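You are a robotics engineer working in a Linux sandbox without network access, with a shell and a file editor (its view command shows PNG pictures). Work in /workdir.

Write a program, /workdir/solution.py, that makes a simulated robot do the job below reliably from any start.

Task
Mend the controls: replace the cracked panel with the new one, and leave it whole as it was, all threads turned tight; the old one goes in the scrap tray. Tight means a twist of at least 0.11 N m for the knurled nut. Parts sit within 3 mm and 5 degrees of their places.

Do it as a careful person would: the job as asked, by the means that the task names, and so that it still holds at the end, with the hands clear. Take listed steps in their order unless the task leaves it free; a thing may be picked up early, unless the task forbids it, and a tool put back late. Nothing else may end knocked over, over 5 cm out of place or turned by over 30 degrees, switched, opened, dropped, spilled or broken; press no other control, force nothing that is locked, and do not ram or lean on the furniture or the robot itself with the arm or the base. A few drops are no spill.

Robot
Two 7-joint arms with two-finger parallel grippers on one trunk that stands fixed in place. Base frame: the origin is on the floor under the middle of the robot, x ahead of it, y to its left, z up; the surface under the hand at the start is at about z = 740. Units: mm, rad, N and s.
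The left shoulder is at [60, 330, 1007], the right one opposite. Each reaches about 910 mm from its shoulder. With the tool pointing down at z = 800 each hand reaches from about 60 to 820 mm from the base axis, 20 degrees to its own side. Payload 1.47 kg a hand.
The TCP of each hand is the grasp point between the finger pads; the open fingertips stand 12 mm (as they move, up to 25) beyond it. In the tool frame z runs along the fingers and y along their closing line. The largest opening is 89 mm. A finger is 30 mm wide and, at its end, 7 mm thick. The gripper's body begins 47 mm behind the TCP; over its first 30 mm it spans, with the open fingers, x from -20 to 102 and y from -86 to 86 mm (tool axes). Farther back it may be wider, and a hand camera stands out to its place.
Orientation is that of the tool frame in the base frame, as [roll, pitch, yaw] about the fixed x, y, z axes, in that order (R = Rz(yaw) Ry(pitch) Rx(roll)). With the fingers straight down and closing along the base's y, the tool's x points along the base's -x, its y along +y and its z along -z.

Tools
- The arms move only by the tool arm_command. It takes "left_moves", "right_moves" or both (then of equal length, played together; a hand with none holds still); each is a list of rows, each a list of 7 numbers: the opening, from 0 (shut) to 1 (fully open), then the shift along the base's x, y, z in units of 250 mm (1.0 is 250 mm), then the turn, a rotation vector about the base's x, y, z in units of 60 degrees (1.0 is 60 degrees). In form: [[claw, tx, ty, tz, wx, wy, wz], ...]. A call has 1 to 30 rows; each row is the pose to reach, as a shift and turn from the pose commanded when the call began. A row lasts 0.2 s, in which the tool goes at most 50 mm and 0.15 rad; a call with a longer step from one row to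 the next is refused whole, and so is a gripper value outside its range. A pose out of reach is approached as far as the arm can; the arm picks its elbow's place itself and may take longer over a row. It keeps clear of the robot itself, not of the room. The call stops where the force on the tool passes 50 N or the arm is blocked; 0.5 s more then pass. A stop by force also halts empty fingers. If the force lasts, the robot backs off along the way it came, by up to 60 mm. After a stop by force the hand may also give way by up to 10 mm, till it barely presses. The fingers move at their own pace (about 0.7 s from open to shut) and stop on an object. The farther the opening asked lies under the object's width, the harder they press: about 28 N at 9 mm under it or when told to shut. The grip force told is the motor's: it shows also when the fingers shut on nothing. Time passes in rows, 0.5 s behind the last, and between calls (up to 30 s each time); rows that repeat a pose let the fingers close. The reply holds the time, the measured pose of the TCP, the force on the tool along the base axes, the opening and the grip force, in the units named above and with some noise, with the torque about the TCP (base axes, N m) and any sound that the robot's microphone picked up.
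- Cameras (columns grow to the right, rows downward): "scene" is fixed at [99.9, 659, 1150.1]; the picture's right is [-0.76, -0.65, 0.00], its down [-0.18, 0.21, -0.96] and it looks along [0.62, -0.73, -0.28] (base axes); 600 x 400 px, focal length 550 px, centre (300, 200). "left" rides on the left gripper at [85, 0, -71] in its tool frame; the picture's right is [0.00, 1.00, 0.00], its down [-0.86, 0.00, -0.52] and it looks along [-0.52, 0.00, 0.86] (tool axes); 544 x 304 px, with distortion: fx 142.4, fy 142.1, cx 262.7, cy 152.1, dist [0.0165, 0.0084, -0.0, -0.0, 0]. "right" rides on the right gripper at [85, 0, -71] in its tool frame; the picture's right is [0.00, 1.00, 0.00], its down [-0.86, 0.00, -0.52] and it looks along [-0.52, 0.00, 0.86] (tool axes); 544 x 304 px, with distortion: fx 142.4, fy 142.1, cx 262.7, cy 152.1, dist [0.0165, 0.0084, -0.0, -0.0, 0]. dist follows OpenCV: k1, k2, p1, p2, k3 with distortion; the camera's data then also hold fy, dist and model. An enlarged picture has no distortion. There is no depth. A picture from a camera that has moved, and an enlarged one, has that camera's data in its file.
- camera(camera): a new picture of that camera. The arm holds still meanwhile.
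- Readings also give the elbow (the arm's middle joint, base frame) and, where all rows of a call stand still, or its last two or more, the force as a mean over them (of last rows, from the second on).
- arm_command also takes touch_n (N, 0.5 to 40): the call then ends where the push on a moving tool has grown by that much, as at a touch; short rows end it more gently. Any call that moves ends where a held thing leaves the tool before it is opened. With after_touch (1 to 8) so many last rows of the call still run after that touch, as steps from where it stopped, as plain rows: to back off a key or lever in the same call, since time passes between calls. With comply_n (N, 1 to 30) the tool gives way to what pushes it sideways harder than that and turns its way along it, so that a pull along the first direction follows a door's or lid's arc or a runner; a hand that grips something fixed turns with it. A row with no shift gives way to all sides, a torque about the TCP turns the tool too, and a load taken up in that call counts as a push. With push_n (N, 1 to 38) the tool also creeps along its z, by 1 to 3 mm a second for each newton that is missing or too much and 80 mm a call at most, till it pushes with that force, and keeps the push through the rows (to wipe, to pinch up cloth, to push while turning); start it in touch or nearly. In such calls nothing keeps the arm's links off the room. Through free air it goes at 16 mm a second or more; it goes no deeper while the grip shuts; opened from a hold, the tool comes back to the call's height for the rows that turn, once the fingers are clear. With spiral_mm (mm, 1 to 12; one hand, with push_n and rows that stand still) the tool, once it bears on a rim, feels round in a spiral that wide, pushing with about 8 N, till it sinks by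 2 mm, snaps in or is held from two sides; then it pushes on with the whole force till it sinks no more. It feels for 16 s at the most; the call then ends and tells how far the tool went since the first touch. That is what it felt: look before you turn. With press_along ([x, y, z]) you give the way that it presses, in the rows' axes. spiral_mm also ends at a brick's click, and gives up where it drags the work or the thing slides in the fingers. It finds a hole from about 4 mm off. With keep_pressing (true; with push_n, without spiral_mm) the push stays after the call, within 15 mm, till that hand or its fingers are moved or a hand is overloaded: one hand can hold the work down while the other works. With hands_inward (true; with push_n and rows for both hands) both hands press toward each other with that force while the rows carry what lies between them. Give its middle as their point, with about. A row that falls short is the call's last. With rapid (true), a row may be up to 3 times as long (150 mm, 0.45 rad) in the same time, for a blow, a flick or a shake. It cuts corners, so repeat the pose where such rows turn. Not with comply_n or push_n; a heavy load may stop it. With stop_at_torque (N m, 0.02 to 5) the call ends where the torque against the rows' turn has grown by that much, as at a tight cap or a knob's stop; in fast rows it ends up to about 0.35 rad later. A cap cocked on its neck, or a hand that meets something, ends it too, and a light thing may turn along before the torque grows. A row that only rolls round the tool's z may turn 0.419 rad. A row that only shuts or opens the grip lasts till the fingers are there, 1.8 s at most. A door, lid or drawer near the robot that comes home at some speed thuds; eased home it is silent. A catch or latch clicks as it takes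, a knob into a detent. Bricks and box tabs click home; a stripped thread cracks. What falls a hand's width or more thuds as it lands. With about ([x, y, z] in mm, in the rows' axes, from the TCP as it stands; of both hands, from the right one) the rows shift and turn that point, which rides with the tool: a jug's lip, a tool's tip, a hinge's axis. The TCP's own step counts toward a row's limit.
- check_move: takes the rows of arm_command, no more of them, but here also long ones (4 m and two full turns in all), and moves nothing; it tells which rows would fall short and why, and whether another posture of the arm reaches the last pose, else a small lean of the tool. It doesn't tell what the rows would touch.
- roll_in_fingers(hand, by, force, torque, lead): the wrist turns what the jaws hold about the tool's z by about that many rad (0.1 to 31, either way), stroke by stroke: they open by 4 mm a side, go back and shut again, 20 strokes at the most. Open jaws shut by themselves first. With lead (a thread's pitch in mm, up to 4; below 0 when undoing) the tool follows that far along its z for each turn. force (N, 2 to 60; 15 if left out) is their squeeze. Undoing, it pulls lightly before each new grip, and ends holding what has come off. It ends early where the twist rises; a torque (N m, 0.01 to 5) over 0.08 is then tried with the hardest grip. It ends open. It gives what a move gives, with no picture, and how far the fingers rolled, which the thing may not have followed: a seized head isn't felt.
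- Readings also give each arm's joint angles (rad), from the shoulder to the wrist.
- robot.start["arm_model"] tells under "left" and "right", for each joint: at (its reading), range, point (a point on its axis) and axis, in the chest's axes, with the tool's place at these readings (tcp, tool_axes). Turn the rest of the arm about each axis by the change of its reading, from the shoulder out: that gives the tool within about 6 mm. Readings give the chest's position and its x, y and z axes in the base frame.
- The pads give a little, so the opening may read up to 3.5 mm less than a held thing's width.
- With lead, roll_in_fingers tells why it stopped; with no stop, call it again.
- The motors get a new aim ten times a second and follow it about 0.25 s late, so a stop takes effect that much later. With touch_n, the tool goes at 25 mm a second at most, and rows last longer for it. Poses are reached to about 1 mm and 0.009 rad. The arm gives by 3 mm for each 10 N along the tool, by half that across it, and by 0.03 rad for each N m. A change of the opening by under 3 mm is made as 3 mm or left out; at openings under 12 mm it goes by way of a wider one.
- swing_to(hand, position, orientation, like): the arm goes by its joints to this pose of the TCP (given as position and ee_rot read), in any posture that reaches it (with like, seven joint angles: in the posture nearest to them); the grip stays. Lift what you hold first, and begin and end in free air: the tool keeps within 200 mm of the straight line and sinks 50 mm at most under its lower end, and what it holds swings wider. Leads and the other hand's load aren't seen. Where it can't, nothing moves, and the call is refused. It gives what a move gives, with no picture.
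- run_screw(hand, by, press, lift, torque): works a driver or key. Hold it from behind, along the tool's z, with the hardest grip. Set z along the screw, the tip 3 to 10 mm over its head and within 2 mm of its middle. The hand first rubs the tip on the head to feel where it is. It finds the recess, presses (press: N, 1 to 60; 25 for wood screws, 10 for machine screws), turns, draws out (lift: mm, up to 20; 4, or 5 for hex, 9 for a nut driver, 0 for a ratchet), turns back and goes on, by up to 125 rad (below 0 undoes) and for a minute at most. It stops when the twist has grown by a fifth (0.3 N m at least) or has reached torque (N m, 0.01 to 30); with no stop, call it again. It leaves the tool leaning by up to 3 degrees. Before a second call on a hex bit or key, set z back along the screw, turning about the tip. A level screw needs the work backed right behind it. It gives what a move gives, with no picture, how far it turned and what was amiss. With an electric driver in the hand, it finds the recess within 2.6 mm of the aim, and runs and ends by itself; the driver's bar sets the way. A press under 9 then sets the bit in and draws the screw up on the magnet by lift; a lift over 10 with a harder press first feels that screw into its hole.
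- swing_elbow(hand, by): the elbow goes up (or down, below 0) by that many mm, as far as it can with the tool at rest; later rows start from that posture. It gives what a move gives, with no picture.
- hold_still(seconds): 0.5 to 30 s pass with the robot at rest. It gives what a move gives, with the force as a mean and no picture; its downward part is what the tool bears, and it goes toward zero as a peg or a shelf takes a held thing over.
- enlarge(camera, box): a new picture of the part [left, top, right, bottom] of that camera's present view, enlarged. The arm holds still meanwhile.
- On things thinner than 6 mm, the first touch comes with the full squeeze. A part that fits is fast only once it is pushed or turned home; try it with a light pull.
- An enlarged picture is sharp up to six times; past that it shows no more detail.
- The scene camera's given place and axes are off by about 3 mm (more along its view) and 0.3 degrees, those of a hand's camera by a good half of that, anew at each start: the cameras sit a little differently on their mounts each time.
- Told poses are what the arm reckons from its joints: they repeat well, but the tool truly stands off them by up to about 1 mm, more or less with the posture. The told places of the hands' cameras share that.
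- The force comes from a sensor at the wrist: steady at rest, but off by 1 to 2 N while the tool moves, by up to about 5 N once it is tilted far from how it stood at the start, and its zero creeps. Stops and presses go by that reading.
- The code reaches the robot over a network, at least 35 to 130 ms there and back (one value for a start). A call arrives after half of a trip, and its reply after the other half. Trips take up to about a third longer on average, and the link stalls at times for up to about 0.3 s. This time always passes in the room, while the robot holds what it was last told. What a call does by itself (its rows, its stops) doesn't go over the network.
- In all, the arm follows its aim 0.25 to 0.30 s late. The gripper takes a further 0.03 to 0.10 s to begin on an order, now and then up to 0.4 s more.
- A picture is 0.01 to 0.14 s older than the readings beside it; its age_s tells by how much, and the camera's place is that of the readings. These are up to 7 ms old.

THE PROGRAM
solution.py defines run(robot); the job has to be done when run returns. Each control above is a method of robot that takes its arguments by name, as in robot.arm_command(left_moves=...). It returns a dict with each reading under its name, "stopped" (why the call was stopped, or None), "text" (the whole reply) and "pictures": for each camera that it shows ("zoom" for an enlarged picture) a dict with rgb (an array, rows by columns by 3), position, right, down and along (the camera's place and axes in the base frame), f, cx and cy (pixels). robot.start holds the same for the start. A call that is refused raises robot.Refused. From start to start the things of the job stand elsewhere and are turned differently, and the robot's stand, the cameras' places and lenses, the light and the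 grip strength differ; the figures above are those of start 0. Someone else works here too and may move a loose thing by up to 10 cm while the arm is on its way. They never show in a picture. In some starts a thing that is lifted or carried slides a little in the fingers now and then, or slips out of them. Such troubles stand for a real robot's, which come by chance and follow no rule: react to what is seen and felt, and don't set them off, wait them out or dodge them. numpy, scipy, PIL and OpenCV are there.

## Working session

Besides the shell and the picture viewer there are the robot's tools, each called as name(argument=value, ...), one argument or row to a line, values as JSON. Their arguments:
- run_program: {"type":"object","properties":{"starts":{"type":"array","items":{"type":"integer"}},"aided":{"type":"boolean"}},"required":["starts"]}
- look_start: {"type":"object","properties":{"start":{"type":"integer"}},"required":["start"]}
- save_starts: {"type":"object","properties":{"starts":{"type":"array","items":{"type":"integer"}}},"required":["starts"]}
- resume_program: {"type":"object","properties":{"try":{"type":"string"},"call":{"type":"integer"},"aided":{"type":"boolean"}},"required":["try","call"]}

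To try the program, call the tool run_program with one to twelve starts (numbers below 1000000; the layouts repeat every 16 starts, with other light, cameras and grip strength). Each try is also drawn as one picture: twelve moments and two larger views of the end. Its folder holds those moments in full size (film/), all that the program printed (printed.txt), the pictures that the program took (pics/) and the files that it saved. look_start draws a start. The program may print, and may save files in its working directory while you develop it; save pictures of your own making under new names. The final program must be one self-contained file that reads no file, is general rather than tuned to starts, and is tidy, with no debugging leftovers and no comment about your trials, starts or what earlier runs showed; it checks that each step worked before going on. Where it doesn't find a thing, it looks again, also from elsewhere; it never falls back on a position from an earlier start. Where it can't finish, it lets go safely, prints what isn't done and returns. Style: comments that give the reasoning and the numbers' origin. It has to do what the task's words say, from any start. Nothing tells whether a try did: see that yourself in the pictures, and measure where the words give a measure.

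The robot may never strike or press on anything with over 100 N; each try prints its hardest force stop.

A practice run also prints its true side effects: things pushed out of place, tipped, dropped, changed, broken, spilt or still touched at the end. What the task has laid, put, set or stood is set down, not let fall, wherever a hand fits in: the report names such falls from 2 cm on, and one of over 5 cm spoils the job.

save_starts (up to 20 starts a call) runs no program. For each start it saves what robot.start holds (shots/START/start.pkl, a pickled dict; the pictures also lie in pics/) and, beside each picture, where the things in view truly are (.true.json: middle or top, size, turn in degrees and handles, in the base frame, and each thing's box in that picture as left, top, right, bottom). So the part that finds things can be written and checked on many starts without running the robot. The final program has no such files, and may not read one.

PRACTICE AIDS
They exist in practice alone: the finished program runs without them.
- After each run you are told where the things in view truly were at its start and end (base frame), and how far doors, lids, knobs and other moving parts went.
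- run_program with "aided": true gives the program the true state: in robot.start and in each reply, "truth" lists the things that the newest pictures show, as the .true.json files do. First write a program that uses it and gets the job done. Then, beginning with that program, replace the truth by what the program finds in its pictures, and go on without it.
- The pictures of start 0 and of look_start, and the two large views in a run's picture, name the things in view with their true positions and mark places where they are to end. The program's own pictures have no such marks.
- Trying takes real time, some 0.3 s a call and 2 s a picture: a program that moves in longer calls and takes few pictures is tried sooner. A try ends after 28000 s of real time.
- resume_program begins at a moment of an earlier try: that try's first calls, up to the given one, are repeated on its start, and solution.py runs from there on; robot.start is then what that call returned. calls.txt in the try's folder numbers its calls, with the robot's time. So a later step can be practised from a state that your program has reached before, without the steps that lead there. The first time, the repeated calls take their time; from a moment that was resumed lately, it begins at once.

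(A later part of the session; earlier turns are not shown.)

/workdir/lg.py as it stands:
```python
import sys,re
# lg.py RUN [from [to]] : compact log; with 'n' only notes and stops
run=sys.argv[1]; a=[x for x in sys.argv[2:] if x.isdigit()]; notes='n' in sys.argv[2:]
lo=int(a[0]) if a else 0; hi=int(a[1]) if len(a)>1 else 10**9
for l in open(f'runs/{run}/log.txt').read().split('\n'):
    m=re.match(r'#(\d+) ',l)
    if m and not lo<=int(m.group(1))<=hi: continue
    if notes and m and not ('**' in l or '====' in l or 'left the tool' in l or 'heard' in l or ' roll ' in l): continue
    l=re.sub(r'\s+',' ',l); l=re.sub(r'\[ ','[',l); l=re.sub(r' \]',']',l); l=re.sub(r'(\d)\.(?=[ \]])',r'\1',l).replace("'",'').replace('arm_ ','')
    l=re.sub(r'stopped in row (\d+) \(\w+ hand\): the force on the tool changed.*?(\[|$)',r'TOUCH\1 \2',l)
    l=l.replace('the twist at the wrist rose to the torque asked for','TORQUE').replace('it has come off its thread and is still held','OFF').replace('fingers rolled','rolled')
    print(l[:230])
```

```bash
cd /workdir && cat src/d_scene.py
```

```text
# ---- What is known of the bench, and the looking that keeps it true -----------
class Scene:
    def __init__(self, robot):
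        self.left, self.right = Arm(robot, "left"), Arm(robot, "right")
        self.bench = BENCH_Z
        self.middle, self.direction = None, None    # of the panel's seat on the guitar's top
        self.tray = None                            # the middle of its floor, and its direction
        self.caps = [Part(kind, post) for post, kind in enumerate(CAPS)]
        self.nuts = [Part(NUT, post) for post in range(3)]
        self.old_panel, self.new_panel = Part(OLD_PANEL), Part(NEW_PANEL, fitted=False)
        self.body = self.rim = np.zeros((0, 3))     # points on the guitar's top, and on the tray
        self.spots, self.room = None, None          # points on the bench, and the room around each

    def post(self, index, height=0.0):
        return self.middle + heading(self.direction) * HOLES[index] + UP * height

    def seat(self):
        """Centre and axis of a panel that is in its place."""
        return self.middle + UP * PANEL_H / 2, heading(self.direction)

    def front(self):
        """The way from the row of posts to the free part of the bench."""
        across = heading(self.direction + np.pi / 2)
        return across * np.sign(across @ (self.left.shoulder - self.middle))

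    def overhead(self, point):
        """The TCP's place for travelling: a held part clears the fitted caps by 12."""
        return at(point, self.bench + 117.0)

    def work_yaw(self):
        """Jaws closing along the row of posts, with the last joint well inside its range."""
        yaws = (self.direction + np.pi / 2, self.direction - np.pi / 2)
        return min(yaws, key=lambda yaw: abs(self.left.winding(self.middle, yaw) - np.pi))

    # ---- Room for the hand
    def others(self, part):
        """The centres of the other small parts, on their posts or loose."""
        return [self.post(other.post, 11 if other.kind is NUT else 25) if other.fitted else other.centre
                for other in self.caps + self.nuts if other is not part]

    def obstacles(self, part):
        """Points on top of all that is known to stand around, but that part."""
        points = [self.body, self.rim]
        points += [centre + circle(11.0, 10.0, count=8)[:, :3] for centre in self.others(part)]
        points += [[self.post(index, height) for index in range(3) for height in (THREAD_TOP, SHAFT_TOP)]]
        panels = [self.seat()] + [(panel.centre, panel.axis) for panel in (self.old_panel, self.new_panel)
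                                  if panel is not part and panel.centre is not None]
        points += [centre + axis * station + circle(PANEL_W / 2, PANEL_H / 2, count=12)[:, :3]
                   for centre, axis in panels for station in range(-60, 61, 20)]
        return np.concatenate(points)

    @staticmethod
    def crowding(obstacles, gap, position, yaw, lean=0.0):
        """How many obstacle points lie in the hand, which is taken as three boxes
        with a margin: the pads, their links, and the body with the camera."""
        x, y, z = ((obstacles - position) @ tool_axes(yaw, lean)).T
        pads = (abs(x) < 19) & (abs(y) < gap / 2 + 11) & (z < 24.5)
        links = (abs(x) < 21) & (abs(y) < gap / 2 + 35) & (z < -12)
        body = (x > -30) & (x < 108) & (abs(y) < 65) & (z < -42)
        return int((pads | links | body).sum())

    def free_spot(self, part, near, room, poses):
        """The bare place nearest to `near` that leaves the left hand free in its poses(place)."""
        obstacles = self.obstacles(part)
        spots = self.spots[np.minimum(self.room, cKDTree(obstacles[:, :2]).query(self.spots[:, :2])[0]) > room]
        for spot in sorted((at(spot, self.bench) for spot in spots), key=lambda spot: apart(spot, near)):
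            if all(self.left.spare_reach(*pose) > 30 and not self.crowding(obstacles, 40, *pose)
                   for pose in poses(spot)):
                return spot
        raise Unfinished("there is no free place on the bench")

    # ---- Viewpoints
    def hover(self, point, height, winding=OUTWARD):
        """Bring the open left hand over a point, or as near as it reaches."""
        arm = self.left
        arm.set_gap(FULL_GAP)
        place = np.array([max(point[0], 220.0), point[1], self.bench + height])    # clear of the trunk
        yaw = arm.yaw_for(place, winding)
        lean = -0.35 if winding == OUTWARD and arm.spare_reach(place, yaw) < 0 else 0.0
        while arm.spare_reach(place, yaw, lean) < 0 and apart(place, arm.shoulder) > 300:
            place = place + 10 * heading(bearing(arm.shoulder - place))
        arm.move(place, yaw, lean, within=5)

    def overviews(self, point):
        """Wide pictures from over a point, and then from around it."""
        for offset in ((0, 0, 0), (-90, 110, 0), (-90, -110, 0), (-170, 0, 0)):
            self.hover(point + offset, 260)
            yield self.left.look()

    def three_views(self, points, margin):
        """Enlarged pictures from three sides, each about 35 degrees off the upright."""
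        middle = np.mean(points, axis=0)
        yaw = self.left.yaw_for(middle, OUTWARD)
        views = []
        for turn in np.radians([-60, 0, 60]):
            self.hover(middle + CAMERA_SIDE * heading(yaw) - 150 * heading(yaw + turn), 150)
            views.append(self.left.look_at(points, margin))
        return views

    # ---- The guitar
    def survey(self):
        """Find the controls roughly, and the bare bench in front of them."""
        ahead = np.array([540.0, 30.0, 0.0])    # the middle of what both hands reach
        for view in self.overviews(ahead):
            plan = Plan(view, at(ahead, self.bench + BODY_H + PANEL_H), 450, 2.0)
            controls = find_controls(plan)
            if controls:
                break
        else:
            raise Unfinished("the cracked panel is not to be seen")
        self.middle, self.direction = at(controls[0], self.bench + BODY_H), controls[1]
        free = at(self.middle + 170 * self.front(), self.bench)
        self.hover(free, 260)
        plan = Plan(self.left.look(), free, 350, 5.0)
        self.spots, self.room = plan.points.reshape(-1, 3), plan.room().ravel()

    def map_fixtures(self):
        """With the camera over the guitar its walls are hidden, so the teal patch is its
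        true outline.  What is not teal within that stands about a panel's height on it."""
        self.hover(self.middle, 240, INWARD)
        view = self.left.look()
        top, rim = (Plan(view, at(self.middle, self.bench + height), 400, 4.0) for height in (BODY_H, TRAY_H))
        self.body = (top.points + UP * PANEL_H * ~top.teal[..., None])[binary_fill_holes(top.teal)]
        self.rim = rim.points[rim.red]
        note("mapped", len(self.body), len(self.rim))

    def calibrate(self):
        """The camera sits about 2 mm and 0.2 degrees off its told place, too much for
        the posts: fit its mount to the knobs' bright discs, seen from six sides."""
        arm = self.left
        top_z = self.bench + BODY_H + THREAD_TOP + KNOB.height
        tops = [at(self.post(index), top_z) for index in (0, 1)]
        seen = []
        for winding, height in ((OUTWARD, 180), (OUTWARD, 110), (2.2, 110), (INWARD, 180), (INWARD, 110), (5.3, 110)):
            self.hover(np.mean(tops, axis=0), height, winding)
            view = arm.look_at(tops, 22)
            for index in (0, 1):
                disc = match(view, circle(KNOB_DISC_R, 0.0, +1), tops[index], level(11))
                if disc.score > 0.5:
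                    tops[index] = disc.place
                    seen.append((view.picture, index, view.project(disc.place)))
        if len(seen) < 9:
            raise Mishap("the knobs are not seen from enough sides")

        def misfit(unknown):
            """Each term in units of its likely error."""
            places = unknown[6:].reshape(2, 3)
            views = [(View(picture, unknown[:6]), places[index], uv) for picture, index, uv in seen]
            off = [(view.project(place) - uv) * view.pixel_size(place) / 0.15 for view, place, uv in views]
            return np.r_[np.ravel(off), unknown[:3] / 1.7, unknown[3:6] / 0.003, (places[:, 2] - top_z) / 0.3]

        fit = least_squares(misfit, np.r_[arm.mount, tops[0], tops[1]],
                            x_scale=np.r_[np.ones(3), np.full(3, 0.002), np.ones(6)])
        note("calibrated", fit.x[:6], len(seen), fit.cost, self.bench)
        # With 26 terms for 12 unknowns, a sound fit costs about 7.
        if fit.cost > 40:
            raise Mishap("the views of the knobs do not agree")
        arm.mount = fit.x[:6]
        first, second = fit.x[6:].reshape(2, 3)
        self.direction = bearing(second - first)
        self.middle = at((first + second) / 2 - heading(self.direction) * HOLES[:2].mean(), self.bench + BODY_H)

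    def locate_posts(self, index):
        """Measure the seat anew from over that post, as the guitar creeps under the work."""
        arm = self.left
        cap_on, nut_on = ([part.fitted for part in parts] for parts in (self.caps, self.nuts))
        for span, back in ((4, 0), (10, 20), (20, -20)):
            arm.move(self.overhead(self.post(index) + back * self.front()) + UP * (8 + abs(back)), self.work_yaw())
            view = arm.look_at([self.post(i, height) for i in range(3) for height in (8, 30)], 10 + span)
            fit = find_posts(view, self.middle, self.direction, cap_on, nut_on, span)
            note("posts", (fit.place - self.middle)[:2], fit.turned, fit.score, cap_on=cap_on, nut_on=nut_on, middle=self.middle, direction=self.direction)
            # A true fit scores over 0.35, a false one under 0.2.
            if fit.score > 0.28:
                self.middle, self.direction = fit.place, self.direction + fit.turned
                return view
        raise Mishap("the posts are not to be seen")

    def nut_height(self, nut):
        """How far a nut on its post stands over the panel."""
        view = self.locate_posts(nut.post)
        seat = self.post(nut.post, PANEL_H + NUT.height / 2)
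        outline = part_outline(NUT, seat - view.eye)
        fit = match(view, outline, seat + UP * 4, [UP * 6, heading(self.direction) * 0.5])
        note("nut height", fit.place[2] - seat[2], fit.score, seat=seat)
        if fit.score < 0.15:
            nut.fitted, nut.centre = False, seat
            raise Mishap("the nut is not on its post")
        return fit.place[2] - seat[2]

    # ---- The tray and the panels
    def locate_tray(self):
        # The red patch ends where the tray's rounded rim is widest, 3 mm under its top.
        around = self.tray[0] if self.tray else self.middle - 150 * heading(self.direction)
        around = at(around, self.bench + TRAY_H - 3)
        for view in self.overviews(around):
            plan = Plan(view, around, 400, 2.0)
            for bar in plan.bars(plan.red, 12, TRAY_L, TRAY_W, 45):
                self.hover(bar.middle, 200)
                ends = [bar.middle + heading(bar.direction) * station for station in (-60, 60)]
                plan = Plan(self.left.look_at(ends, 80), bar.middle, 160, 1.0)
                for close in plan.bars(plan.red, 12, TRAY_L, TRAY_W, 45):
                    self.tray = at(close.middle, self.bench + TRAY_FLOOR), close.direction
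                    note("tray", self.tray[0], np.degrees(close.direction), close.misfit, dev_off("scrap tray", self.tray[0]))
                    return
        raise Unfinished("the scrap tray is not to be seen")

    def locate_panel(self, panel):
        """Measure a loose panel's place, height and slope by its three holes."""
        # Halfway between lying on the bench and lying on the guitar.
        around = at(self.middle - 130 * heading(self.direction) if panel.centre is None else panel.centre, self.bench + 28)
        for view in self.overviews(around):
            bar = find_panel(view, panel.kind, around, 350)
            note("bar", panel.kind.name, bar and (bar.middle, np.degrees(bar.direction), bar.misfit))
            if bar is None:
                continue
            # On the posts its holes are filled, but then its place is known.
            if view.miss(bar.middle, self.middle + UP * 12) < 9 and abs(np.sin(bar.direction - self.direction)) < 0.07:
                self.locate_posts(1)
                panel.centre, panel.axis = self.seat()
                return
            views = self.three_views([bar.middle + heading(bar.direction) * station for station in (-60, 60)], 50)
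            rows = [row for row in (find_holes(view, panel.kind, bar) for view in views) if row]
            if len(rows) < 2:
                continue
            holes = np.array([crossing(sorted(fits, key=lambda fit: -fit.score)[:2]) for fits in zip(*rows)])
            if apart(holes[0], holes[1]) < apart(holes[1], holes[2]):
                holes = holes[::-1]
            axis = unit(holes[2] - holes[0])
            tops = holes - HOLES[:, None] * axis
            note("holes", tops.mean(0), axis, np.ptp(tops, axis=0), dev_off(panel.kind.name, tops.mean(0) - UP * 4))
            if np.ptp(tops, axis=0).max() < 3.5:
                panel.centre, panel.axis = tops.mean(0) - UP * PANEL_H / 2, axis
                return
        raise Mishap(f"the {panel.kind.name} is not to be seen")

    # ---- Small loose parts
    def stands(self, part):
        """Whether a parked part is where it was left; if so, its centre is now exact."""
        arm, kind = self.left, part.kind
        arm.move(self.overhead(part.centre), self.work_yaw())
        view = arm.look_at([part.centre], 25)
        fit = match(view, part_outline(kind, part.centre - view.eye), part.centre, level(13))
        note("stands", kind.name, (fit.place - part.centre)[:2], fit.score, dev_off(kind.name, fit.place))
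        part.parked = fit.score > kind.sure
        if part.parked:
            part.centre, part.axis = fit.place, UP
        return part.parked

    def examine(self, part, sighting):
        """Whether the part lies on that line of sight; if so, its centre and axis are now
        known.  Of three views the worst is left out: something may stand in the way."""
        kind, guess = part.kind, sighting.place
        sight = unit(guess - sighting.view.eye)
        views = self.three_views([guess - 15 * sight, guess + 15 * sight], 25)
        _, fits = find_loose(views, kind, guess, [22 * sight, *level(1.5)], postures(kind), coarse=True)
        axis, fits = find_loose(views, kind, crossing(fits[:2]), level(1.5), postures(kind, 72))
        centre, score = crossing(fits[:2]), (fits[0].score + fits[1].score) / 2
        note("examine", kind.name, guess, centre, axis, score, dev_off(kind.name, centre), [fit.score for fit in fits], sighting.score, sight=sight)
        if score < kind.sure or min(np.linalg.norm(centre - other) for other in self.others(part)) < 9:
            return False
        part.centre, part.axis = centre, axis
        return True

    def grounds(self, point, reach):
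        """How high over the bench a part lies within that reach: on it, on the guitar, or either."""
        distances = cKDTree(self.body[:, :2]).query((point + np.array(grid(reach, 1)))[:, :2])[0]
        return {BODY_H + 12 if distance < 3 else 8 for distance in distances}

    def search(self, part):
        """Look for a part that has fallen or was moved, tile by tile in ever wider rings
        around its last place, and then once more from the opposite side."""
        self.map_fixtures()
        for winding in (OUTWARD, INWARD):
            ruled_out = self.others(part)
            for tile in (at(part.centre + offset, self.bench) for offset in grid(96, 3)):
                # The leaflet stands behind the guitar, and the trunk at the origin.
                if (self.middle - tile) @ self.front() > 130 or tile[0] < 220:
                    continue
                cells = [tile + [x, y, 0] for x in (-36, -12, 12, 36) for y in (-36, -12, 12, 36)]
                cells = [cell + UP * height for cell in cells for height in self.grounds(cell, 12)]
                self.hover(tile, 170, winding)
                view = self.left.look_at(cells, 26)
                found = sightings(view, part.kind, cells)
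                note("tile", part.kind.name, tile[:2], [(round(f.score, 2), f.place.round()) for f in found[:3]], len(found), tile=tile)
                for fit in found:
                    if (fit.score > 0.75 * part.kind.sure and round(fit.place[2] - self.bench) in self.grounds(fit.place, 6)
                            and all(view.miss(fit.place, other) > 8 for other in ruled_out)):
                        if self.examine(part, fit):
                            return
                        ruled_out.append(fit.place)
        raise Unfinished(f"the {part.kind.name} is not to be found")
```

```bash
cd /workdir && cat src/e_hands.py
```

```text
# ---- Taking things up and setting them down -----------------------------------
class Hands(Scene):
    def retire(self, arm):
        """Wait at the arm's own side, out of the other's way and pictures."""
        place = np.array([300.0, 480.0 * arm.sign, 1050.0])
        if apart(arm.position, place) > 20:
            arm.move(at(arm.position, max(arm.position[2], self.bench + 200)), within=10)
            arm.move(place, arm.yaw_for(place, 1.6), within=10)

    def rise(self, arm):
        if arm.position[2] < self.overhead(arm.position)[2] - 5:
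            arm.move(self.overhead(arm.position))

    def release(self, arm):
        """Open by enough to leave whatever lies between the jaws, and go straight up."""
        if arm.position[2] < self.overhead(arm.position)[2] - 5:
            arm.set_gap(arm.gap + 12)
            self.rise(arm)

    def clear_hands(self):
        """From any state to empty hands in free air, with the right one out of the way."""
        for arm in (self.right, self.left):
            if arm.load is None:
                self.release(arm)
            elif arm.load.kind.width == PANEL_W:
                self.lay_aside(arm)
            else:
                self.park(arm.load)
        self.retire(self.right)

    def take(self, arm, part, place, yaw, lean=0.0, width=None, lift=18, **options):
        """Come down around a thing, shut the jaws and draw it slowly upward."""
        part.parked = False
        arm.move(self.overhead(place), yaw, lean if abs(lean) < 0.3 else 0.0, within=1.5)
        arm.set_gap((width or part.kind.width) + JAW_ROOM)
        arm.move(self.overhead(place), yaw, lean, within=1.5)
        if arm.feel_down(place[2] + 8, 5.0, 5.0) or arm.feel_down(place[2] + 1, 4.0, 2.0):
            raise Mishap(f"the fingers met something on their way to the {part.kind.name}")
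        arm.move(place, within=0.5)
        arm.grasp(part, **options)
        arm.shift(lift, 2.0, **options)

    def set_down(self, arm, z, force=2.0):
        """Lower the load to where the TCP is due at that height, and let go once it bears."""
        # It may have slid in the fingers, so the touch can come early or late.
        if arm.feel_down(z + 12, 6.0, 5.0) or not arm.feel_down(z - 8, force):
            raise Mishap(f"the {arm.load.kind.name} does not come to rest where it should")
        note("set down", arm.load.kind.name, arm.position[2] - z)
        self.release(arm)

    # ---- Small parts
    def carry(self, place):
        """Bring the held part over a place, keeping low: if it slips, it won't bounce far."""
        arm = self.left
        obstacles = self.obstacles(arm.load)
        way = np.linspace(arm.position, place, min(int(apart(arm.position, place) / 10) + 2, 30))
        # The part's foot goes 5 mm over all that is within the pads' 30 mm, and slopes down
        # from there; a part that has strayed unseen is 25 mm high at the most.
        beyond = np.maximum(np.linalg.norm(way[:, None, :2] - obstacles[:, :2], axis=2) - 30, 0.0)
        way[:, 2] = np.maximum((obstacles[:, 2] - 1.5 * beyond).max(1), self.bench + 25) + 5 + KNOB.grip
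        arm.move(way[0])
        arm.move(way[0], self.work_yaw())
        arm.follow(way)

    def park(self, part):
        """Stand the held part on the bench in front of its post."""
        yaw, grip = self.work_yaw(), UP * part.kind.grip
        spot = self.free_spot(part, self.post(part.post) + 135 * self.front(), 52, lambda spot: [(spot + grip, yaw)])
        self.carry(spot)
        self.set_down(self.left, (spot + grip)[2])
        part.centre = at(part.centre, self.bench + part.kind.height / 2)
        if not self.stands(part):
            raise Mishap(f"the {part.kind.name} does not stand where it was put")

    def pick(self, part):
        """Take a loose part from above as it lies, by the plainest grip that leaves the
        fingers room and has not failed before."""
        arm, kind = self.left, part.kind
        height = NUT.grip - kind.width / 2 if part.lying() else kind.grip - kind.height / 2
        obstacles = self.obstacles(part)
        grips = []
        for turn in np.radians(np.arange(-180, 180, 15)):
            yaw = turn + (bearing(part.axis) if part.lying() else self.work_yaw())
            askew = turn * part.lying()
            width = kind.width * abs(np.cos(askew)) + kind.height * abs(np.sin(askew))
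            # Next to a wall, the part goes between the pads' edges instead of their middles.
            for offset in (0, 6, -6, 11, -11):
                place = part.centre + UP * height + heading(yaw) * offset
                if arm.spare_reach(place, yaw) > 0:
                    failed = sum(apart(place, other) < 4 and abs(np.sin(yaw - tried)) < 0.2 for other, tried in part.failed_grips)
                    cost = (100 * failed + 10 * self.crowding(obstacles, width + JAW_ROOM, place, yaw) + abs(offset) / 2
                            + 4 * abs(np.sin(askew)) + 4 * abs(np.sin(2 * askew)) + abs(wrap(yaw - self.work_yaw())))
                    grips.append((cost, place, yaw, width))
        if not grips:
            raise Unfinished(f"the {kind.name} lies out of reach")
        cost, place, yaw, width = min(grips, key=lambda grip: grip[0])
        note("pick", kind.name, cost, (place - part.centre)[:2], np.degrees(wrap(yaw)), width)
        part.failed_grips.append((place, yaw))
        self.take(arm, part, place, yaw, width=width)
        part.failed_grips = []

    def turn_over(self, part):
        """Bring a fallen part one step nearer to standing.

        The hand takes it leaning 58 degrees toward its top and lets it go leaning 32
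        the other way, as far as the camera clears the bench.  That needs room and a
        top that points sideways, so the part is first laid down that way.
        """
        arm, kind, centre = self.left, part.kind, part.centre
        side = self.direction + np.pi * (np.sin(self.direction) < 0)
        taking, leaving = np.radians(58), np.radians(-32)
        height = kind.width / 2 if part.lying() else kind.height / 2

        def pose(spot, yaw, lean):
            """A pad's corner is 1 mm over the bench, and the part's centre 2.5 mm inside its end."""
            tips = 1.0 + PAD_HALF_WIDTH * np.sin(abs(lean))
            along = (height - 1.0 - PAD_HALF_WIDTH * np.sin(taking) - 2.5 * np.cos(taking)) / np.sin(taking)
            axes = tool_axes(yaw, lean)
            return at(spot - along * axes[:, 0] + 2.5 * axes[:, 2], self.bench + tips) - 25.4 * axes[:, 2], yaw, lean

        spot = self.free_spot(part, self.middle + 170 * self.front(), 60,
                              lambda spot: [pose(spot, side, taking), pose(spot, side, leaving),
                                            (spot + UP * kind.grip, side + np.pi)])
        yaw = bearing(part.axis) if part.lying() else side
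        if kind is NUT and np.cos(yaw - side) < 0:
            yaw += np.pi
        if apart(centre, spot) > 30 or abs(wrap(yaw - side)) > 0.45:
            self.pick(part)
            yaw = arm.easy_yaw(spot, arm.yaw + side - yaw) if part.lying() else self.work_yaw()
            self.carry(spot)
            arm.move(arm.position, yaw)
            self.set_down(arm, self.bench + NUT.grip)
        else:
            self.take(arm, part, *pose(centre, yaw, taking))
            place, _, _ = pose(centre, yaw, leaving)
            arm.move(place + UP * 25, yaw, leaving)
            self.set_down(arm, place[2])
            arm.move(self.overhead(centre), yaw)
            part.centre = centre

    def fetch(self, part):
        """Take up a loose part, wherever and however it has come to lie."""
        # A knob on its head needs three calls of turn_over; the rest is for parts that roll.
        for _ in range(8):
            if not (part.parked and self.stands(part)):
                self.search(part)
            if part.axis[2] > 0.5:
                self.pick(part)
                return
            self.turn_over(part)
        raise Mishap(f"the {part.kind.name} does not stay upright")

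    # ---- Panels
    @staticmethod
    def panel_pose(centre, axis, grip):
        """TCP, yaw and lean for holding a panel there, with the pads' lowest corner
        1 mm over its underside.  A grip is (station, lean, end toward the camera)."""
        station, lean, end = grip
        yaw = bearing(axis * end)
        clear = 1.0 + PAD_HALF_WIDTH * (np.sin(abs(lean)) + abs(axis[2]))
        tips = centre + axis * station + UP * (clear - PANEL_H / 2)
        return tips - tool_axes(yaw, lean)[:, 2] * tip_length(PANEL_W), yaw, lean

    def plan_grip(self, arm, places):
        """The least awkward grip with which the arm reaches a panel at all these places."""
        grips = [(station, np.radians(lean), end) for station in (0, 15, -15, 30, -30, 40, -40)
                 for lean in (0, 5, -5, 10, -10, 15, -15) for end in (1, -1)]
        for grip in sorted(grips, key=lambda grip: abs(grip[0]) / 4 + abs(np.degrees(grip[1]))):
            poses = [self.panel_pose(centre + UP * lift, axis, grip) for centre, axis in places for lift in (0, 80)]
            if min(arm.spare_reach(*pose) for pose in poses) > 0:
                return grip
        return None

    def take_panel(self, arm, panel, goals):
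        """Lift a panel with a grip that serves at one of the goals, each a centre and an
        axis, and return both.  One that the arm cannot take is first brought nearer."""
        if arm is self.right:
            self.retire(self.left)
        for goal in goals:
            grip = self.plan_grip(arm, [(panel.centre, panel.axis), goal])
            note("grip", grip)
            if grip:
                # Giving way sideways keeps the guitar from being dragged by its posts.
                self.take(arm, panel, *self.panel_pose(panel.centre, panel.axis, grip), lift=34, comply_n=2)
                self.rise(arm)
                return grip, goal
        for helper in (self.left, self.right):
            grip = self.plan_grip(helper, [(panel.centre, panel.axis)])
            if grip:
                self.retire(self.right if helper is self.left else self.left)
                self.take(helper, panel, *self.panel_pose(panel.centre, panel.axis, grip), lift=34, comply_n=2)
                raise Mishap(f"the {panel.kind.name} must first be laid within reach")
        raise Unfinished(f"the {panel.kind.name} lies out of reach")

    def lay_aside(self, arm):
        """Lay the held panel flat on the bench where both hands reach it."""
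        panel = arm.load
        near = self.middle + 180 * self.front() - 180 * heading(self.direction)
        spot = self.free_spot(panel, near, PANEL_L / 2 + 20, lambda spot: [])
        panel.axis = heading(arm.easy_yaw(spot, arm.yaw))
        self.lower_panel(arm, *self.panel_pose(spot + UP * PANEL_H / 2, panel.axis, (0, arm.lean, 1)))

    def lower_panel(self, arm, place, yaw, lean):
        self.rise(arm)
        arm.move(self.overhead(place), yaw, lean)
        # A panel that hangs askew swings level in the pads under about 3 N.
        self.set_down(arm, place[2], force=5.0)
```

```bash
cd /workdir && cat src/f_job.py src/z_dev.py x_drop.py
```

```text
# ---- The steps of the job -----------------------------------------------------
class Job(Hands):
    def prepare(self):
        self.survey()
        self.feel_bench()
        self.calibrate()
        self.map_fixtures()
        self.locate_panel(self.new_panel)

    def feel_bench(self):
        """All heights are reckoned from the bench, and pictures alone don't give that."""
        arm, yaw = self.left, self.work_yaw()
        spot = self.free_spot(None, self.middle + 135 * self.front(), 52, lambda spot: [(spot + UP * 25, yaw)])
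        arm.set_gap(30)
        arm.move(self.overhead(spot), yaw)
        length = tip_length(arm.gap)
        if arm.feel_down(spot[2] + length + 12, 6.0, 5.0) or not arm.feel_down(spot[2] + length - 12, 2.0):
            raise Mishap("the bench is not felt where it should be")
        self.bench = arm.position[2] - length
        self.middle = at(self.middle, self.bench + BODY_H)
        self.rise(arm)

    # ---- Taking apart
    def remove(self, part):
        """Take a cap or nut off its post and park it."""
        if part.fitted and part.kind is NUT:
            self.undo(part)
        elif part.fitted:
            self.locate_posts(part.post)
            self.take(self.left, part, self.post(part.post, THREAD_TOP + part.kind.grip), self.work_yaw())
        elif not part.parked:
            self.fetch(part)
        self.clear_hands()

    def roll_nut(self, nut, height, by, **options):
        """One spell of rolling a nut that stands that high over the panel.

        The hand creeps upward as it rolls, till the pads ride off the nut.  So spells
        are short, and each begins with the fingertips up to 2 mm below the nut's foot.
        """
        arm = self.left
        tips = max(height - 2.0, 1.0)
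        # Going down, the hand follows the thread only as far as the panel leaves room.
        lead = -PITCH if by < 0 else float(np.clip((tips - 1.0) * 2 * np.pi / by, 0.01, PITCH))
        arm.set_gap(NUT.width + 9)
        place = self.post(nut.post, PANEL_H + tips + tip_length(NUT.width))
        if arm.position[2] > place[2] + 10:
            arm.move(self.overhead(place), within=1.5)
            if arm.feel_down(place[2] + 1, 4.0, 3.0):
                raise Mishap("the fingers met something on their way to the nut")
        arm.move(place, within=0.6)
        rolled = arm.roll(by, lead=lead, **options)
        if "nothing" in arm.stopped:
            raise Mishap("the jaws lost the nut")
        return rolled

    def undo(self, nut):
        arm = self.left
        height = self.nut_height(nut)
        # The thread is 8 mm long, which is five spells of a turn and a half.
        for _ in range(8):
            rolled = self.roll_nut(nut, height, -3 * np.pi, force=25, torque=0.5)
            if "still held" in arm.stopped:
                arm.grasp(nut)
                arm.shift(18, 2.0)
                return
            height = min(height + abs(rolled) * PITCH / (2 * np.pi), THREAD_TOP - PANEL_H)
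        raise Mishap("the nut does not come off")

    def scrapped(self):
        """Whether the cracked panel is seen to lie on the tray's floor."""
        panel, (floor, _) = self.old_panel, self.tray
        self.locate_panel(panel)
        return apart(panel.centre, floor) < 30 and panel.centre[2] < floor[2] + PANEL_H

    def scrap_old_panel(self):
        arm, panel = self.right, self.old_panel
        self.locate_tray()
        if panel.fitted:
            self.locate_posts(1)
            panel.centre, panel.axis = self.seat()
        elif self.scrapped():
            return
        floor, direction = self.tray
        ways = sorted((heading(direction), -heading(direction)), key=lambda way: -way[0])
        grip, goal = self.take_panel(arm, panel, [(floor + UP * PANEL_H / 2, way) for way in ways])
        self.lower_panel(arm, *self.panel_pose(*goal, grip))
        self.retire(arm)
        if not self.scrapped():
            raise Mishap("the cracked panel does not lie in the tray")

    # ---- Putting together
    def fit_new_panel(self):
        arm, panel = self.left, self.new_panel
        self.locate_posts(1)
        self.locate_panel(panel)
        grip, goal = self.take_panel(arm, panel, [self.seat()])
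        seat, yaw, lean = self.panel_pose(*goal, grip)
        arm.move(self.overhead(seat), yaw, lean, within=1.0)

        # The holes leave 0.6 mm around the threads: see how the panel sits in the hand.
        top = self.middle + UP * PANEL_H + arm.position - seat
        along = self.direction + wrap(arm.yaw - yaw)
        view = arm.look_at([top + heading(along) * station for station in (-60, 60)], 25)
        holes = np.concatenate([placed(circle(HOLE_R, 0.0, -1, count=28), heading(along) * hole) for hole in HOLES])
        fit = match(view, holes, top, level(6), UP * 0.05)
        note("holes in hand", fit.place - top, fit.turned, fit.score)
        if fit.score < panel.kind.sure:
            raise Mishap("the new panel has shifted in the fingers")
        turn = wrap(self.direction - along - fit.turned)
        seat = self.middle + UP * PANEL_H + Rotation.from_rotvec(UP * turn).apply(arm.position - fit.place)
        arm.move(seat + UP * (SHAFT_TOP + 4), arm.yaw + turn, lean, within=0.4)
        if not arm.feel_down(seat[2] + 12, 3.0):
            arm.feel_down(seat[2] - 5, 3.0)
        note("panel on", arm.position - seat, arm.force, arm.stopped)
        for _ in range(2):
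            # It may catch on the shafts' ends and again on the threads' shoulders.
            if arm.position[2] > seat[2] + 2:
                arm.press(8, spiral_mm=3, press_along=[0, 0, -1])
                note("panel spiral", arm.position - seat, arm.force, arm.stopped)
        if arm.position[2] > seat[2] + 2:
            raise Mishap("the new panel does not go over the posts")
        self.release(arm)
        panel.fitted, (panel.centre, panel.axis) = True, self.seat()

    def put_on_post(self, part, force, push, slack):
        """Lower a part over its shaft, till its foot is within `slack` of the thread's top."""
        arm, kind = self.left, part.kind
        self.locate_posts(part.post)
        self.fetch(part)
        self.carry(self.post(part.post))

        # The jaws centre it one way; the picture tells where it sits along the pads.
        centre = part.centre
        view = arm.look_at([centre], 25)
        slides = [arm.axes[:, 0] * 8, arm.axes[:, 1] * 0.5]
        fit = match(view, part_outline(kind, centre - view.eye), centre, slides)
        offset = (fit.place - centre) @ arm.axes[:, 0]
        note("held", kind.name, offset, fit.score)
        if fit.score < 0.8 * kind.sure or abs(offset) > 2.5:
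            raise Mishap(f"the {kind.name} has shifted in the fingers")
        seat = self.post(part.post, THREAD_TOP + kind.grip) - offset * arm.axes[:, 0]
        arm.move(seat + UP * (SHAFT_TOP - THREAD_TOP + 3), within=0.4)
        arm.feel_down(seat[2] - 3, force)
        note("on", kind.name, arm.position - seat, arm.force, arm.stopped)
        if arm.position[2] > seat[2] + slack:
            arm.press(push, spiral_mm=3)
            note("spiral", kind.name, arm.position - seat, arm.force, arm.stopped)
        if arm.position[2] > seat[2] + slack:
            raise Mishap(f"the {kind.name} does not go over its shaft")
        part.fitted = True

    def fit_nut(self, nut):
        if nut.fitted:
            height = self.nut_height(nut)
        else:
            self.put_on_post(nut, 2.5, 6, 4.0)
            height = THREAD_TOP - PANEL_H
        # 0.16 N m is well over the 0.11 asked for and just under what the pads hold;
        # where they slip first and the twist never gets there, a little less will do.
        stops = 0
        for torque in [0.16] * 8 + [0.145] * 2 + [0.13] * 2:
            rolled = self.roll_nut(nut, height, 3 * np.pi if height > 0.5 else 3, force=20, torque=torque)
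            height = max(height - rolled * PITCH / (2 * np.pi), 0.0)
            # A stop counts once a fresh grip gets no farther.
            stops = stops + 1 if "rose to the torque" in self.left.stopped else 0
            if stops > 1 and rolled < 1.5:
                break
        self.release(self.left)
        if self.nut_height(nut) > 1.5:
            self.undo(nut)
            raise Mishap("the nut did not run down its thread")
        if not stops:
            raise Mishap("the nut does not get tight")

    def fit_cap(self, cap):
        arm, kind = self.left, cap.kind
        if cap.fitted:
            self.locate_posts(cap.post)
        else:
            self.put_on_post(cap, 4.0, 12, 8.0)
            # Caps click home at about 15 N.
            arm.press(20, comply_n=2)
            note("pushed", arm.force)
            self.release(arm)

        # The pads can slide under that push, so the shut fingertips feel whether the
        # top is at its height, and press it if not; the catch lies 4 mm higher.
        top = self.post(cap.post, THREAD_TOP + kind.height + tip_length(0))
        arm.set_gap(0)
        for _ in range(3):
            arm.move(top + UP * 14, self.work_yaw(), within=0.8)
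            if not arm.feel_down(top[2] - 4, 3.0):
                cap.fitted = False
                raise Mishap(f"the {kind.name} is not on its shaft")
            note("cap top", arm.position - top, arm.force)
            if arm.position[2] < top[2] + 1.0:
                self.rise(arm)
                return
            arm.press(28, comply_n=2)
        raise Mishap(f"the {kind.name} does not go home")

    def finish(self):
        """With the caps back on, the posts' outline is that of the whole controls."""
        self.left.set_gap(FULL_GAP)
        self.locate_posts(1)
        self.retire(self.left)

    def steps(self):
        def each(text, action, parts):
            return [(text.format(f"{part.kind.name} at post {part.post + 1}"), partial(action, part)) for part in parts]

        return [("find the controls", self.prepare),
                *each("pull off the {}", self.remove, self.caps),
                *each("undo the {}", self.remove, self.nuts),
                ("lay the cracked panel in the scrap tray", self.scrap_old_panel),
                ("put on the new panel", self.fit_new_panel),
                *each("turn the {} tight", self.fit_nut, self.nuts),
                *each("press on the {}", self.fit_cap, self.caps),
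                ("look the work over", self.finish)]

    def persist(self, step):
        for _ in range(10):
            try:
                self.clear_hands()
                step()
                return
            except Mishap as mishap:
                print(f"Once more, as {mishap}.")
        raise Unfinished("ten tries of one step have failed")

    def give_up(self):
        """Set down what is held, if that can still be done, and take the hands away."""
        for action in (self.clear_hands, self.clear_hands, partial(self.release, self.left),
                       partial(self.retire, self.left)):
            try:
                action()
            except (Mishap, Unfinished, self.left.robot.Refused) as trouble:
                print(f"While letting go: {trouble}.")


def run(robot):
    job = Job(robot)
    steps = job.steps()
    for number, (_, step) in enumerate(steps):
        try:
            job.persist(step)
        except (Unfinished, robot.Refused) as trouble:
            job.give_up()
            print(f"Stopped, as {trouble}. Not done: " + "; ".join(text for text, _ in steps[number:]) + ".")
            return
    print("The new panel is on, its nuts are tight, the caps are home and the old panel is in the tray.")


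# ======== DEV ONLY ========
import pickle, traceback, time, base64
np.set_printoptions(precision=2, suppress=True, linewidth=220)
LOG, TXT, DEV = [], [], {"n": 0, "truth": [], "clock": 0}
def fmt(v):
    if isinstance(v, (list, tuple)): return "[" + " ".join(fmt(x) for x in v) + "]"
    if isinstance(v, float): return f"{v:.3f}" if abs(v) < 1 else f"{v:.2f}"
    return str(v)
def note(tag, *a, **k):
    TXT.append(f"#{DEV['n']} ** {tag} " + " ".join(fmt(x) for x in a))
    LOG.append(dict(note=tag, n=DEV["n"], a=a, k=k))
class Spy:
    def __init__(s, robot):
        s.robot, s.start, s.Refused = robot, robot.start, robot.Refused
    def __getattr__(s, name):
        def call(**k):
            r = getattr(s.robot, name)(**k)
            DEV["n"] += 1; DEV["clock"] = r.get("clock")
            if "truth" in r: DEV["truth"] = r["truth"]
            side = k.get("hand") or k.get("camera") or ("left" if "left_moves" in k else "right")
            if name in ("camera", "enlarge"):
                TXT.append(f"#{DEV['n']} {name} {k}")
                LOG.append(dict(call=name, n=DEV["n"], side=side, opts=k, reply={a: b for a, b in r.items() if a not in ("pictures", "text")}))
                return r
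            rows = k.get(side + "_moves")
            opts = {a: b for a, b in k.items() if not a.endswith("_moves") and a not in ("hand", "camera")}
            extra = [l for l in r["text"].split("\n") if not l.startswith(("left_", "right_", "left joints", "right joints", "chest", "clock", "stopped", "truth")) and name not in ("camera", "enlarge")]
            R = Rotation.from_euler("xyz", r[side + "_ee_rot"]).as_matrix()
            TXT.append(f"#{DEV['n']} {r.get('clock')} {name[:4]} {side[0]} {len(rows) if rows else ''} {np.array(rows[-1][1:4]) * 250 if rows else ''} {opts or ''} p={np.array(r[side + '_position'])} yaw={np.degrees(wrap(bearing(R[:, 1]) - np.pi / 2)):.1f} t={(R[:2, 2] * 1000).round()} f={np.array(r[side + '_force'])} gap={r[side + '_finger_gap']} {(r['stopped'] or '')[:130]} {str(extra)[:260] if extra else ''}")
            LOG.append(dict(call=name, n=DEV["n"], side=side, opts=opts, reply={a: b for a, b in r.items() if a not in ("pictures", "text")}))
            return r
        return call
def things(name):
    return [t for t in DEV["truth"] if name in t["name"] and "centre" in t]
def dev_off(name, point):
    T = things(name.split()[-1] if "panel" not in name else name)
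    if not T: return "notruth"
    t = min(T, key=lambda t: np.linalg.norm(np.array(t["centre"]) - point))
    return f"off{(point - np.array(t['centre'])).round(1)} tilt{t['tilt']} yaw{t['yaw']:.0f}"
def snapshot(job):
    keep = lambda o: {k: v for k, v in o.__dict__.items() if k not in ("robot", "left", "right")}
    return pickle.dumps(plain((keep(job), keep(job.left), keep(job.right))))
KINDS = {k.name: k for k in (KNOB, TIP, NUT, OLD_PANEL, NEW_PANEL)}
def plain(o):
    if isinstance(o, Kind): return ("__kind", o.name)
    if isinstance(o, Part): return ("__part", plain(o.__dict__))
    if isinstance(o, dict): return {plain(k): plain(v) for k, v in o.items()}
    if type(o) in (list, tuple): return type(o)(plain(x) for x in o)
    return o
def rich(o):
    if type(o) is tuple and len(o) == 2 and isinstance(o[0], str) and o[0] == "__kind": return KINDS[o[1]]
    if type(o) is tuple and len(o) == 2 and isinstance(o[0], str) and o[0] == "__part":
        v = Part.__new__(Part); v.__dict__.update(rich(o[1])); return v
    if isinstance(o, dict): return {rich(k): rich(v) for k, v in o.items()}
    if type(o) in (list, tuple): return type(o)(rich(x) for x in o)
    return o
_print = print
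def print(*a):
    note("SAY", *a)
def run(robot):
    spy = Spy(robot); snaps = {}; number = -1
    try:
        if RESUME:
            first, DEV["n"], blob = RESUME
            job = Job.__new__(Job); job.left, job.right = Arm.__new__(Arm), Arm.__new__(Arm)
            for o, d in zip((job, job.left, job.right), rich(pickle.loads(base64.b64decode(blob)))): o.__dict__.update(d)
            job.left.robot = job.right.robot = spy
        else:
            first, job = 0, Job(spy)
        DEV["job"] = job
        for number, (name, step) in enumerate(job.steps()):
            if number < first: continue
            TXT.append(f"#{DEV['n']} ==== {number} {name}"); snaps[number] = (DEV["n"], snapshot(job))
            if number == STOP: break
            job.persist(step)
            open("log.txt", "w").write("\n".join(TXT))
        _print("DEV done", number, DEV["n"], sum("SAY" in l for l in TXT), "mishaps")
    except Exception as e:
        TXT.append(traceback.format_exc()); _print("DEV FAIL", number, DEV["n"], repr(e)[:200])
        try:
            spy.camera(camera="left"); spy.camera(camera="scene")
        except Exception: pass
    open("log.txt", "w").write("\n".join(TXT))
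    pickle.dump(dict(log=plain(LOG), snaps=snaps), open("log.pkl", "wb"))

_steps = Job.steps
def _drop_steps(job):
    rng = np.random.default_rng(int(abs(job.left.robot.start["pictures"]["scene"]["position"][0]) * 1000) + SEED)
    lost = []
    def drop(part):
        if part in lost: return
        arm = job.left
        job.fetch(part); job.rise(arm)
        where = job.post(part.post) + rng.uniform(*DIST) * job.front()
        arm.move(at(where, job.bench + 120), job.work_yaw() + rng.uniform(-1, 1), rng.uniform(0.3, 1.0))
        arm.shift(0.0, rest=1)
        arm.set_gap(60)
        arm.robot.hold_still(seconds=2)
        arm.move(at(where, job.bench + 150), job.work_yaw())
        note("DROPPED", part.kind.name, part.centre)
    def recover(part):
        if part in lost: return
        for k in range(6):
            try:
                job.clear_hands(); job.remove(part)
                note("RECOVERED", part.kind.name, dev_off(part.kind.name, part.centre)); return
            except Mishap as m: print(str(m))
            except Unfinished as m: print(str(m)); break
        job.clear_hands(); job.left.look(); lost.append(part); note("LOST", part.kind.name, dev_off(part.kind.name, part.centre))
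    S = _steps(job)[:5]
    for k in range(ROUNDS):
        for part in [[job.caps[0], job.caps[2], job.nuts[0], job.nuts[0]][i] for i in rng.permutation(4)]:
            S += [("drop " + part.kind.name, partial(drop, part)), ("recover", partial(recover, part))]
    return S
Job.steps = _drop_steps
SEED, DIST, ROUNDS = 0, (60, 150), 2
```

```bash
cd /workdir && cat lgd.py && ls runs | tail -20 && python lgd.py 020_start0 90 1100 | cut -c1-260 | head -120
```

```text
import sys,re,subprocess
# lgd.py RUN lo hi : notes only, shortened; tiles and false examines are counted
out=subprocess.run(['python','lg.py',*sys.argv[1:],'n'],capture_output=True,text=True).stdout
tiles=0; false=[]; seen={}
for l in out.split('\n'):
    if any(k in l for k in (' roll ','** posts','heard: pop','heard: thud','File ','~~~','nut height','calibrated','Traceback','job.persist','raise ','====','set down')) or not l.strip(): continue
    if '** tile' in l: tiles+=1; continue
    m=re.search(r'examine .*\] (-?[\d.]+) off\[(\S+) (\S+)',l)
    if m and abs(float(m.group(2)))+abs(float(m.group(3)))>8: false.append(m.group(1)[1:4]); continue
    if 'stands' in l and 'tilt0' in l and float(re.search(r'\] (\S+) off',l).group(1))>.4: continue
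    l=re.sub(r'(\d+\.\d)\d(?=[ \]])',r'\1',l) if 'examine' in l else l
    l=re.sub(r'examine (\D+) \[.*?\] ',r'examine \1 ',l,count=1)
    l=l.replace('** ','').replace('Once more, as ','')
    if 'SAY' in l:
        k=l.split(' ',1)[1]; seen[k]=seen.get(k,0)+1
    if tiles>1 or false: l+=f' (tiles {tiles}, false {" ".join(sorted(false)[::-1][:4])} n={len(false)})'
    tiles=0; false=[]
    if max(seen.values(),default=0)>3 and 'Unfinished' not in l: continue
    if 'RECOVERED' in l: seen={}
    print(l[:170])
016_start5
016_start7
016_start8
017_start7
018_start1
018_start13
018_start2
018_start5
019_start0
019_start3
019_start4
019_start6
019_start7
019_start9
020_start0
020_start3
020_start4
020_start6
020_start7
020_start9
#116 pick switch tip 0.000 [0 0] -171.74 12.40
#129 DROPPED switch tip [516.23 144.15 845.36]
#132 mapped 2645 892
#143 examine switch tip [447.4 145.0 746.7] [1 0.0 0] 0.749 off[0.5 0 0.8] tilt88 yaw93 [0.757 0.740 0.724] 0.681 (tiles 2, false  n=0)
#143 pick switch tip 0.057 [0 0] -175.00 12.40
#163 mapped 2635 888
#172 examine switch tip [379.4 58.4 745.9] [-0.1 0.9 0] 0.733 off[1.4 0.4 -0.1] tilt88 yaw-173 [0.733 0.733 0.732] 0.689
#189 mapped 2659 939
#198 examine switch tip [381.5 58.1 750.4] [0 0 1] 0.777 off[0.5 0.2 0.5] tilt0 yaw158 [0.782 0.773 0.751] 0.700
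#198 pick switch tip 0.000 [0 0] -171.74 12.40
#214 RECOVERED switch tip off[0.5 -0.1 0.3] tilt0 yaw158
#216 pick nut 0.000 [0 0] -171.74 16.20
#233 DROPPED nut [532.78 27.76 838.55]
#236 mapped 2644 906
#245 examine nut [571.3 5.4 747.7] [0.3 0.9 0] 0.487 off[0.3 0.5 -0.3] tilt90 yaw163 [0.522 0.452 0.328] 0.423
#245 pick nut 129.35 [-6.31 -9.01] -125.00 17.20
#264 mapped 2654 896
#273 examine nut [381.5 69.7 747.6] [-0.1 0.9 0] 0.561 off[1.5 0.8 -0.3] tilt90 yaw-170 [0.568 0.554 0.491] 0.488
#296 mapped 2649 1213
#305 examine nut [381.7 69.7 743.8] [0 0 1] 0.548 off[0.8 0.7 0.8] tilt180 yaw168 [0.628 0.467 0.454] 0.524
#305 pick nut 0.000 [0 0] -171.74 16.20
#323 stands nut [-1.06 -0.05] 0.477 off[1 -0 -0.2] tilt180 yaw164
#323 RECOVERED nut off[1 -0 -0.2] tilt180 yaw164
#324 stands nut [-0.05 -0.14] 0.441 off[1 -0.2 -0.2] tilt180 yaw164
#324 pick nut 0.000 [0 0] -171.74 16.20
#336 DROPPED nut [448.34 33.46 841.39]
#339 mapped 2609 1213
#356 examine nut [516.9 89.5 747.5] [-0.9 0.4 0] 0.492 off[0.9 -0.5 -0.4] tilt90 yaw-111 [0.507 0.477 0.457] 0.324 (tiles 5, false  n=0)
#356 pick nut 8.85 [-10.83 1.91] 170.00 17.20
#376 mapped 2659 1119
#385 examine nut [383.6 50.2 747.1] [-0.2 0.9 0] 0.494 off[0.6 0.2 -0.8] tilt90 yaw-167 [0.499 0.488 0.483] 0.440
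#402 mapped 2670 1031
#411 examine nut [382.6 50.4 743.1] [0 0 1] 0.572 off[0.7 0.4 0.1] tilt180 yaw-141 [0.655 0.489 0.474] 0.509
#411 pick nut 0.000 [0 0] -171.74 16.20
#427 stands nut [-0.65 -0.39] 0.452 off[0.8 -0.5 -0.2] tilt180 yaw-147
#427 RECOVERED nut off[0.8 -0.5 -0.2] tilt180 yaw-147
#429 pick knob 0.000 [0 0] -171.74 22.80
#447 DROPPED knob [488 19.74 847.4]
#450 mapped 2666 1223
#471 examine knob [370.0 129.1 749.6] [-0 -0 -1] 0.679 off[0 0.1 0.6] tilt180 yaw-78 [0.697 0.660 0.659] 0.538 (tiles 7, false  n=0)
#471 pick knob 0.000 [0 0] -171.74 22.80
#487 mapped 2659 1213
#496 examine knob [380.0 58.6 748.6] [-0 -0 -1] 0.686 off[1 0.7 -0.3] tilt180 yaw-78 [0.686 0.686 0.676] 0.612
#513 mapped 2648 968
#522 examine knob [377.7 57.5 751.2] [-0.0 1 0] 0.713 off[0.8 0.6 0.2] tilt88 yaw12 [0.754 0.672 0.646] 0.609
#544 mapped 2677 1071
#553 examine knob [380.2 58.2 748.7] [0 0 1] 0.791 off[1.3 0.3 -0.2] tilt0 yaw69 [0.792 0.789 0.786] 0.739
#553 pick knob 0.000 [0 0] -171.74 22.80
#568 RECOVERED knob off[1.2 0.9 -0.2] tilt0 yaw69
#570 stands nut [0.15 0.39] 0.444 off[0.9 -0.1 -0.2] tilt180 yaw-147
#570 pick nut 0.000 [0 0] -171.74 16.20
#585 DROPPED nut [533.83 30.25 846.62]
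#588 mapped 2645 975
#597 examine nut [506.0 76.3 747.6] [-0.9 0.4 0] 0.564 off[1.1 0.4 -0.4] tilt90 yaw67 [0.577 0.551 0.509] 0.445
#597 pick nut 5.52 [0 0] -175.00 17.03
#616 mapped 2660 980
#625 examine nut [378.2 60.1 747.3] [-0.1 0.9 0] 0.521 off[1.3 0.1 -0.6] tilt90 yaw10 [0.541 0.500 0.491] 0.463
#643 mapped 2643 1211
#652 examine nut [377.8 60.1 743.6] [0 0 1] 0.574 off[0.9 0.1 0.6] tilt180 yaw77 [0.649 0.500 0.491] 0.539
#652 pick nut 0.000 [0 0] -171.74 16.20
#666 stands nut [-0.1 0.14] 0.440 off[0.3 0.2 -0.2] tilt180 yaw77
#666 RECOVERED nut off[0.3 0.2 -0.2] tilt180 yaw77
#667 stands nut [0 0] 0.449 off[0.3 0.2 -0.2] tilt180 yaw77
#667 pick nut 0.000 [0 0] -171.74 16.20
#682 DROPPED nut [501.59 30.18 841.4]
#685 mapped 2672 1100
#699 SAY the left hand does not get to [529 -116 890]
#702 mapped 2653 1076
#716 SAY the left hand does not get to [529 -117 890]
#719 mapped 2658 919
#733 SAY the left hand does not get to [529 -116 890]
#736 mapped 2664 1149
#750 SAY the left hand does not get to [529 -117 890]
#753 mapped 2645 1146
#767 SAY the left hand does not get to [531 -117 890]
#770 mapped 2668 913
#784 SAY the left hand does not get to [530 -117 890]
#785 LOST nut off[-13.4 18.2 93.4] tilt90 yaw163
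#788 pick knob 2.88 [0 0] -6.74 22.80
#805 DROPPED knob [450.56 15.6 842.6]
#808 mapped 2628 1110
#830 SAY the left hand does not get to [598 -137 890] (tiles 5, false  n=0)
#833 mapped 2645 1013
#855 SAY the left hand does not get to [598 -136 890] (tiles 5, false  n=0)
#858 mapped 2665 1058
#880 SAY the left hand does not get to [598 -137 890] (tiles 5, false  n=0)
#883 mapped 2659 1004
#905 SAY the left hand does not get to [598 -137 890] (tiles 5, false  n=0)
#908 mapped 2645 1150
```

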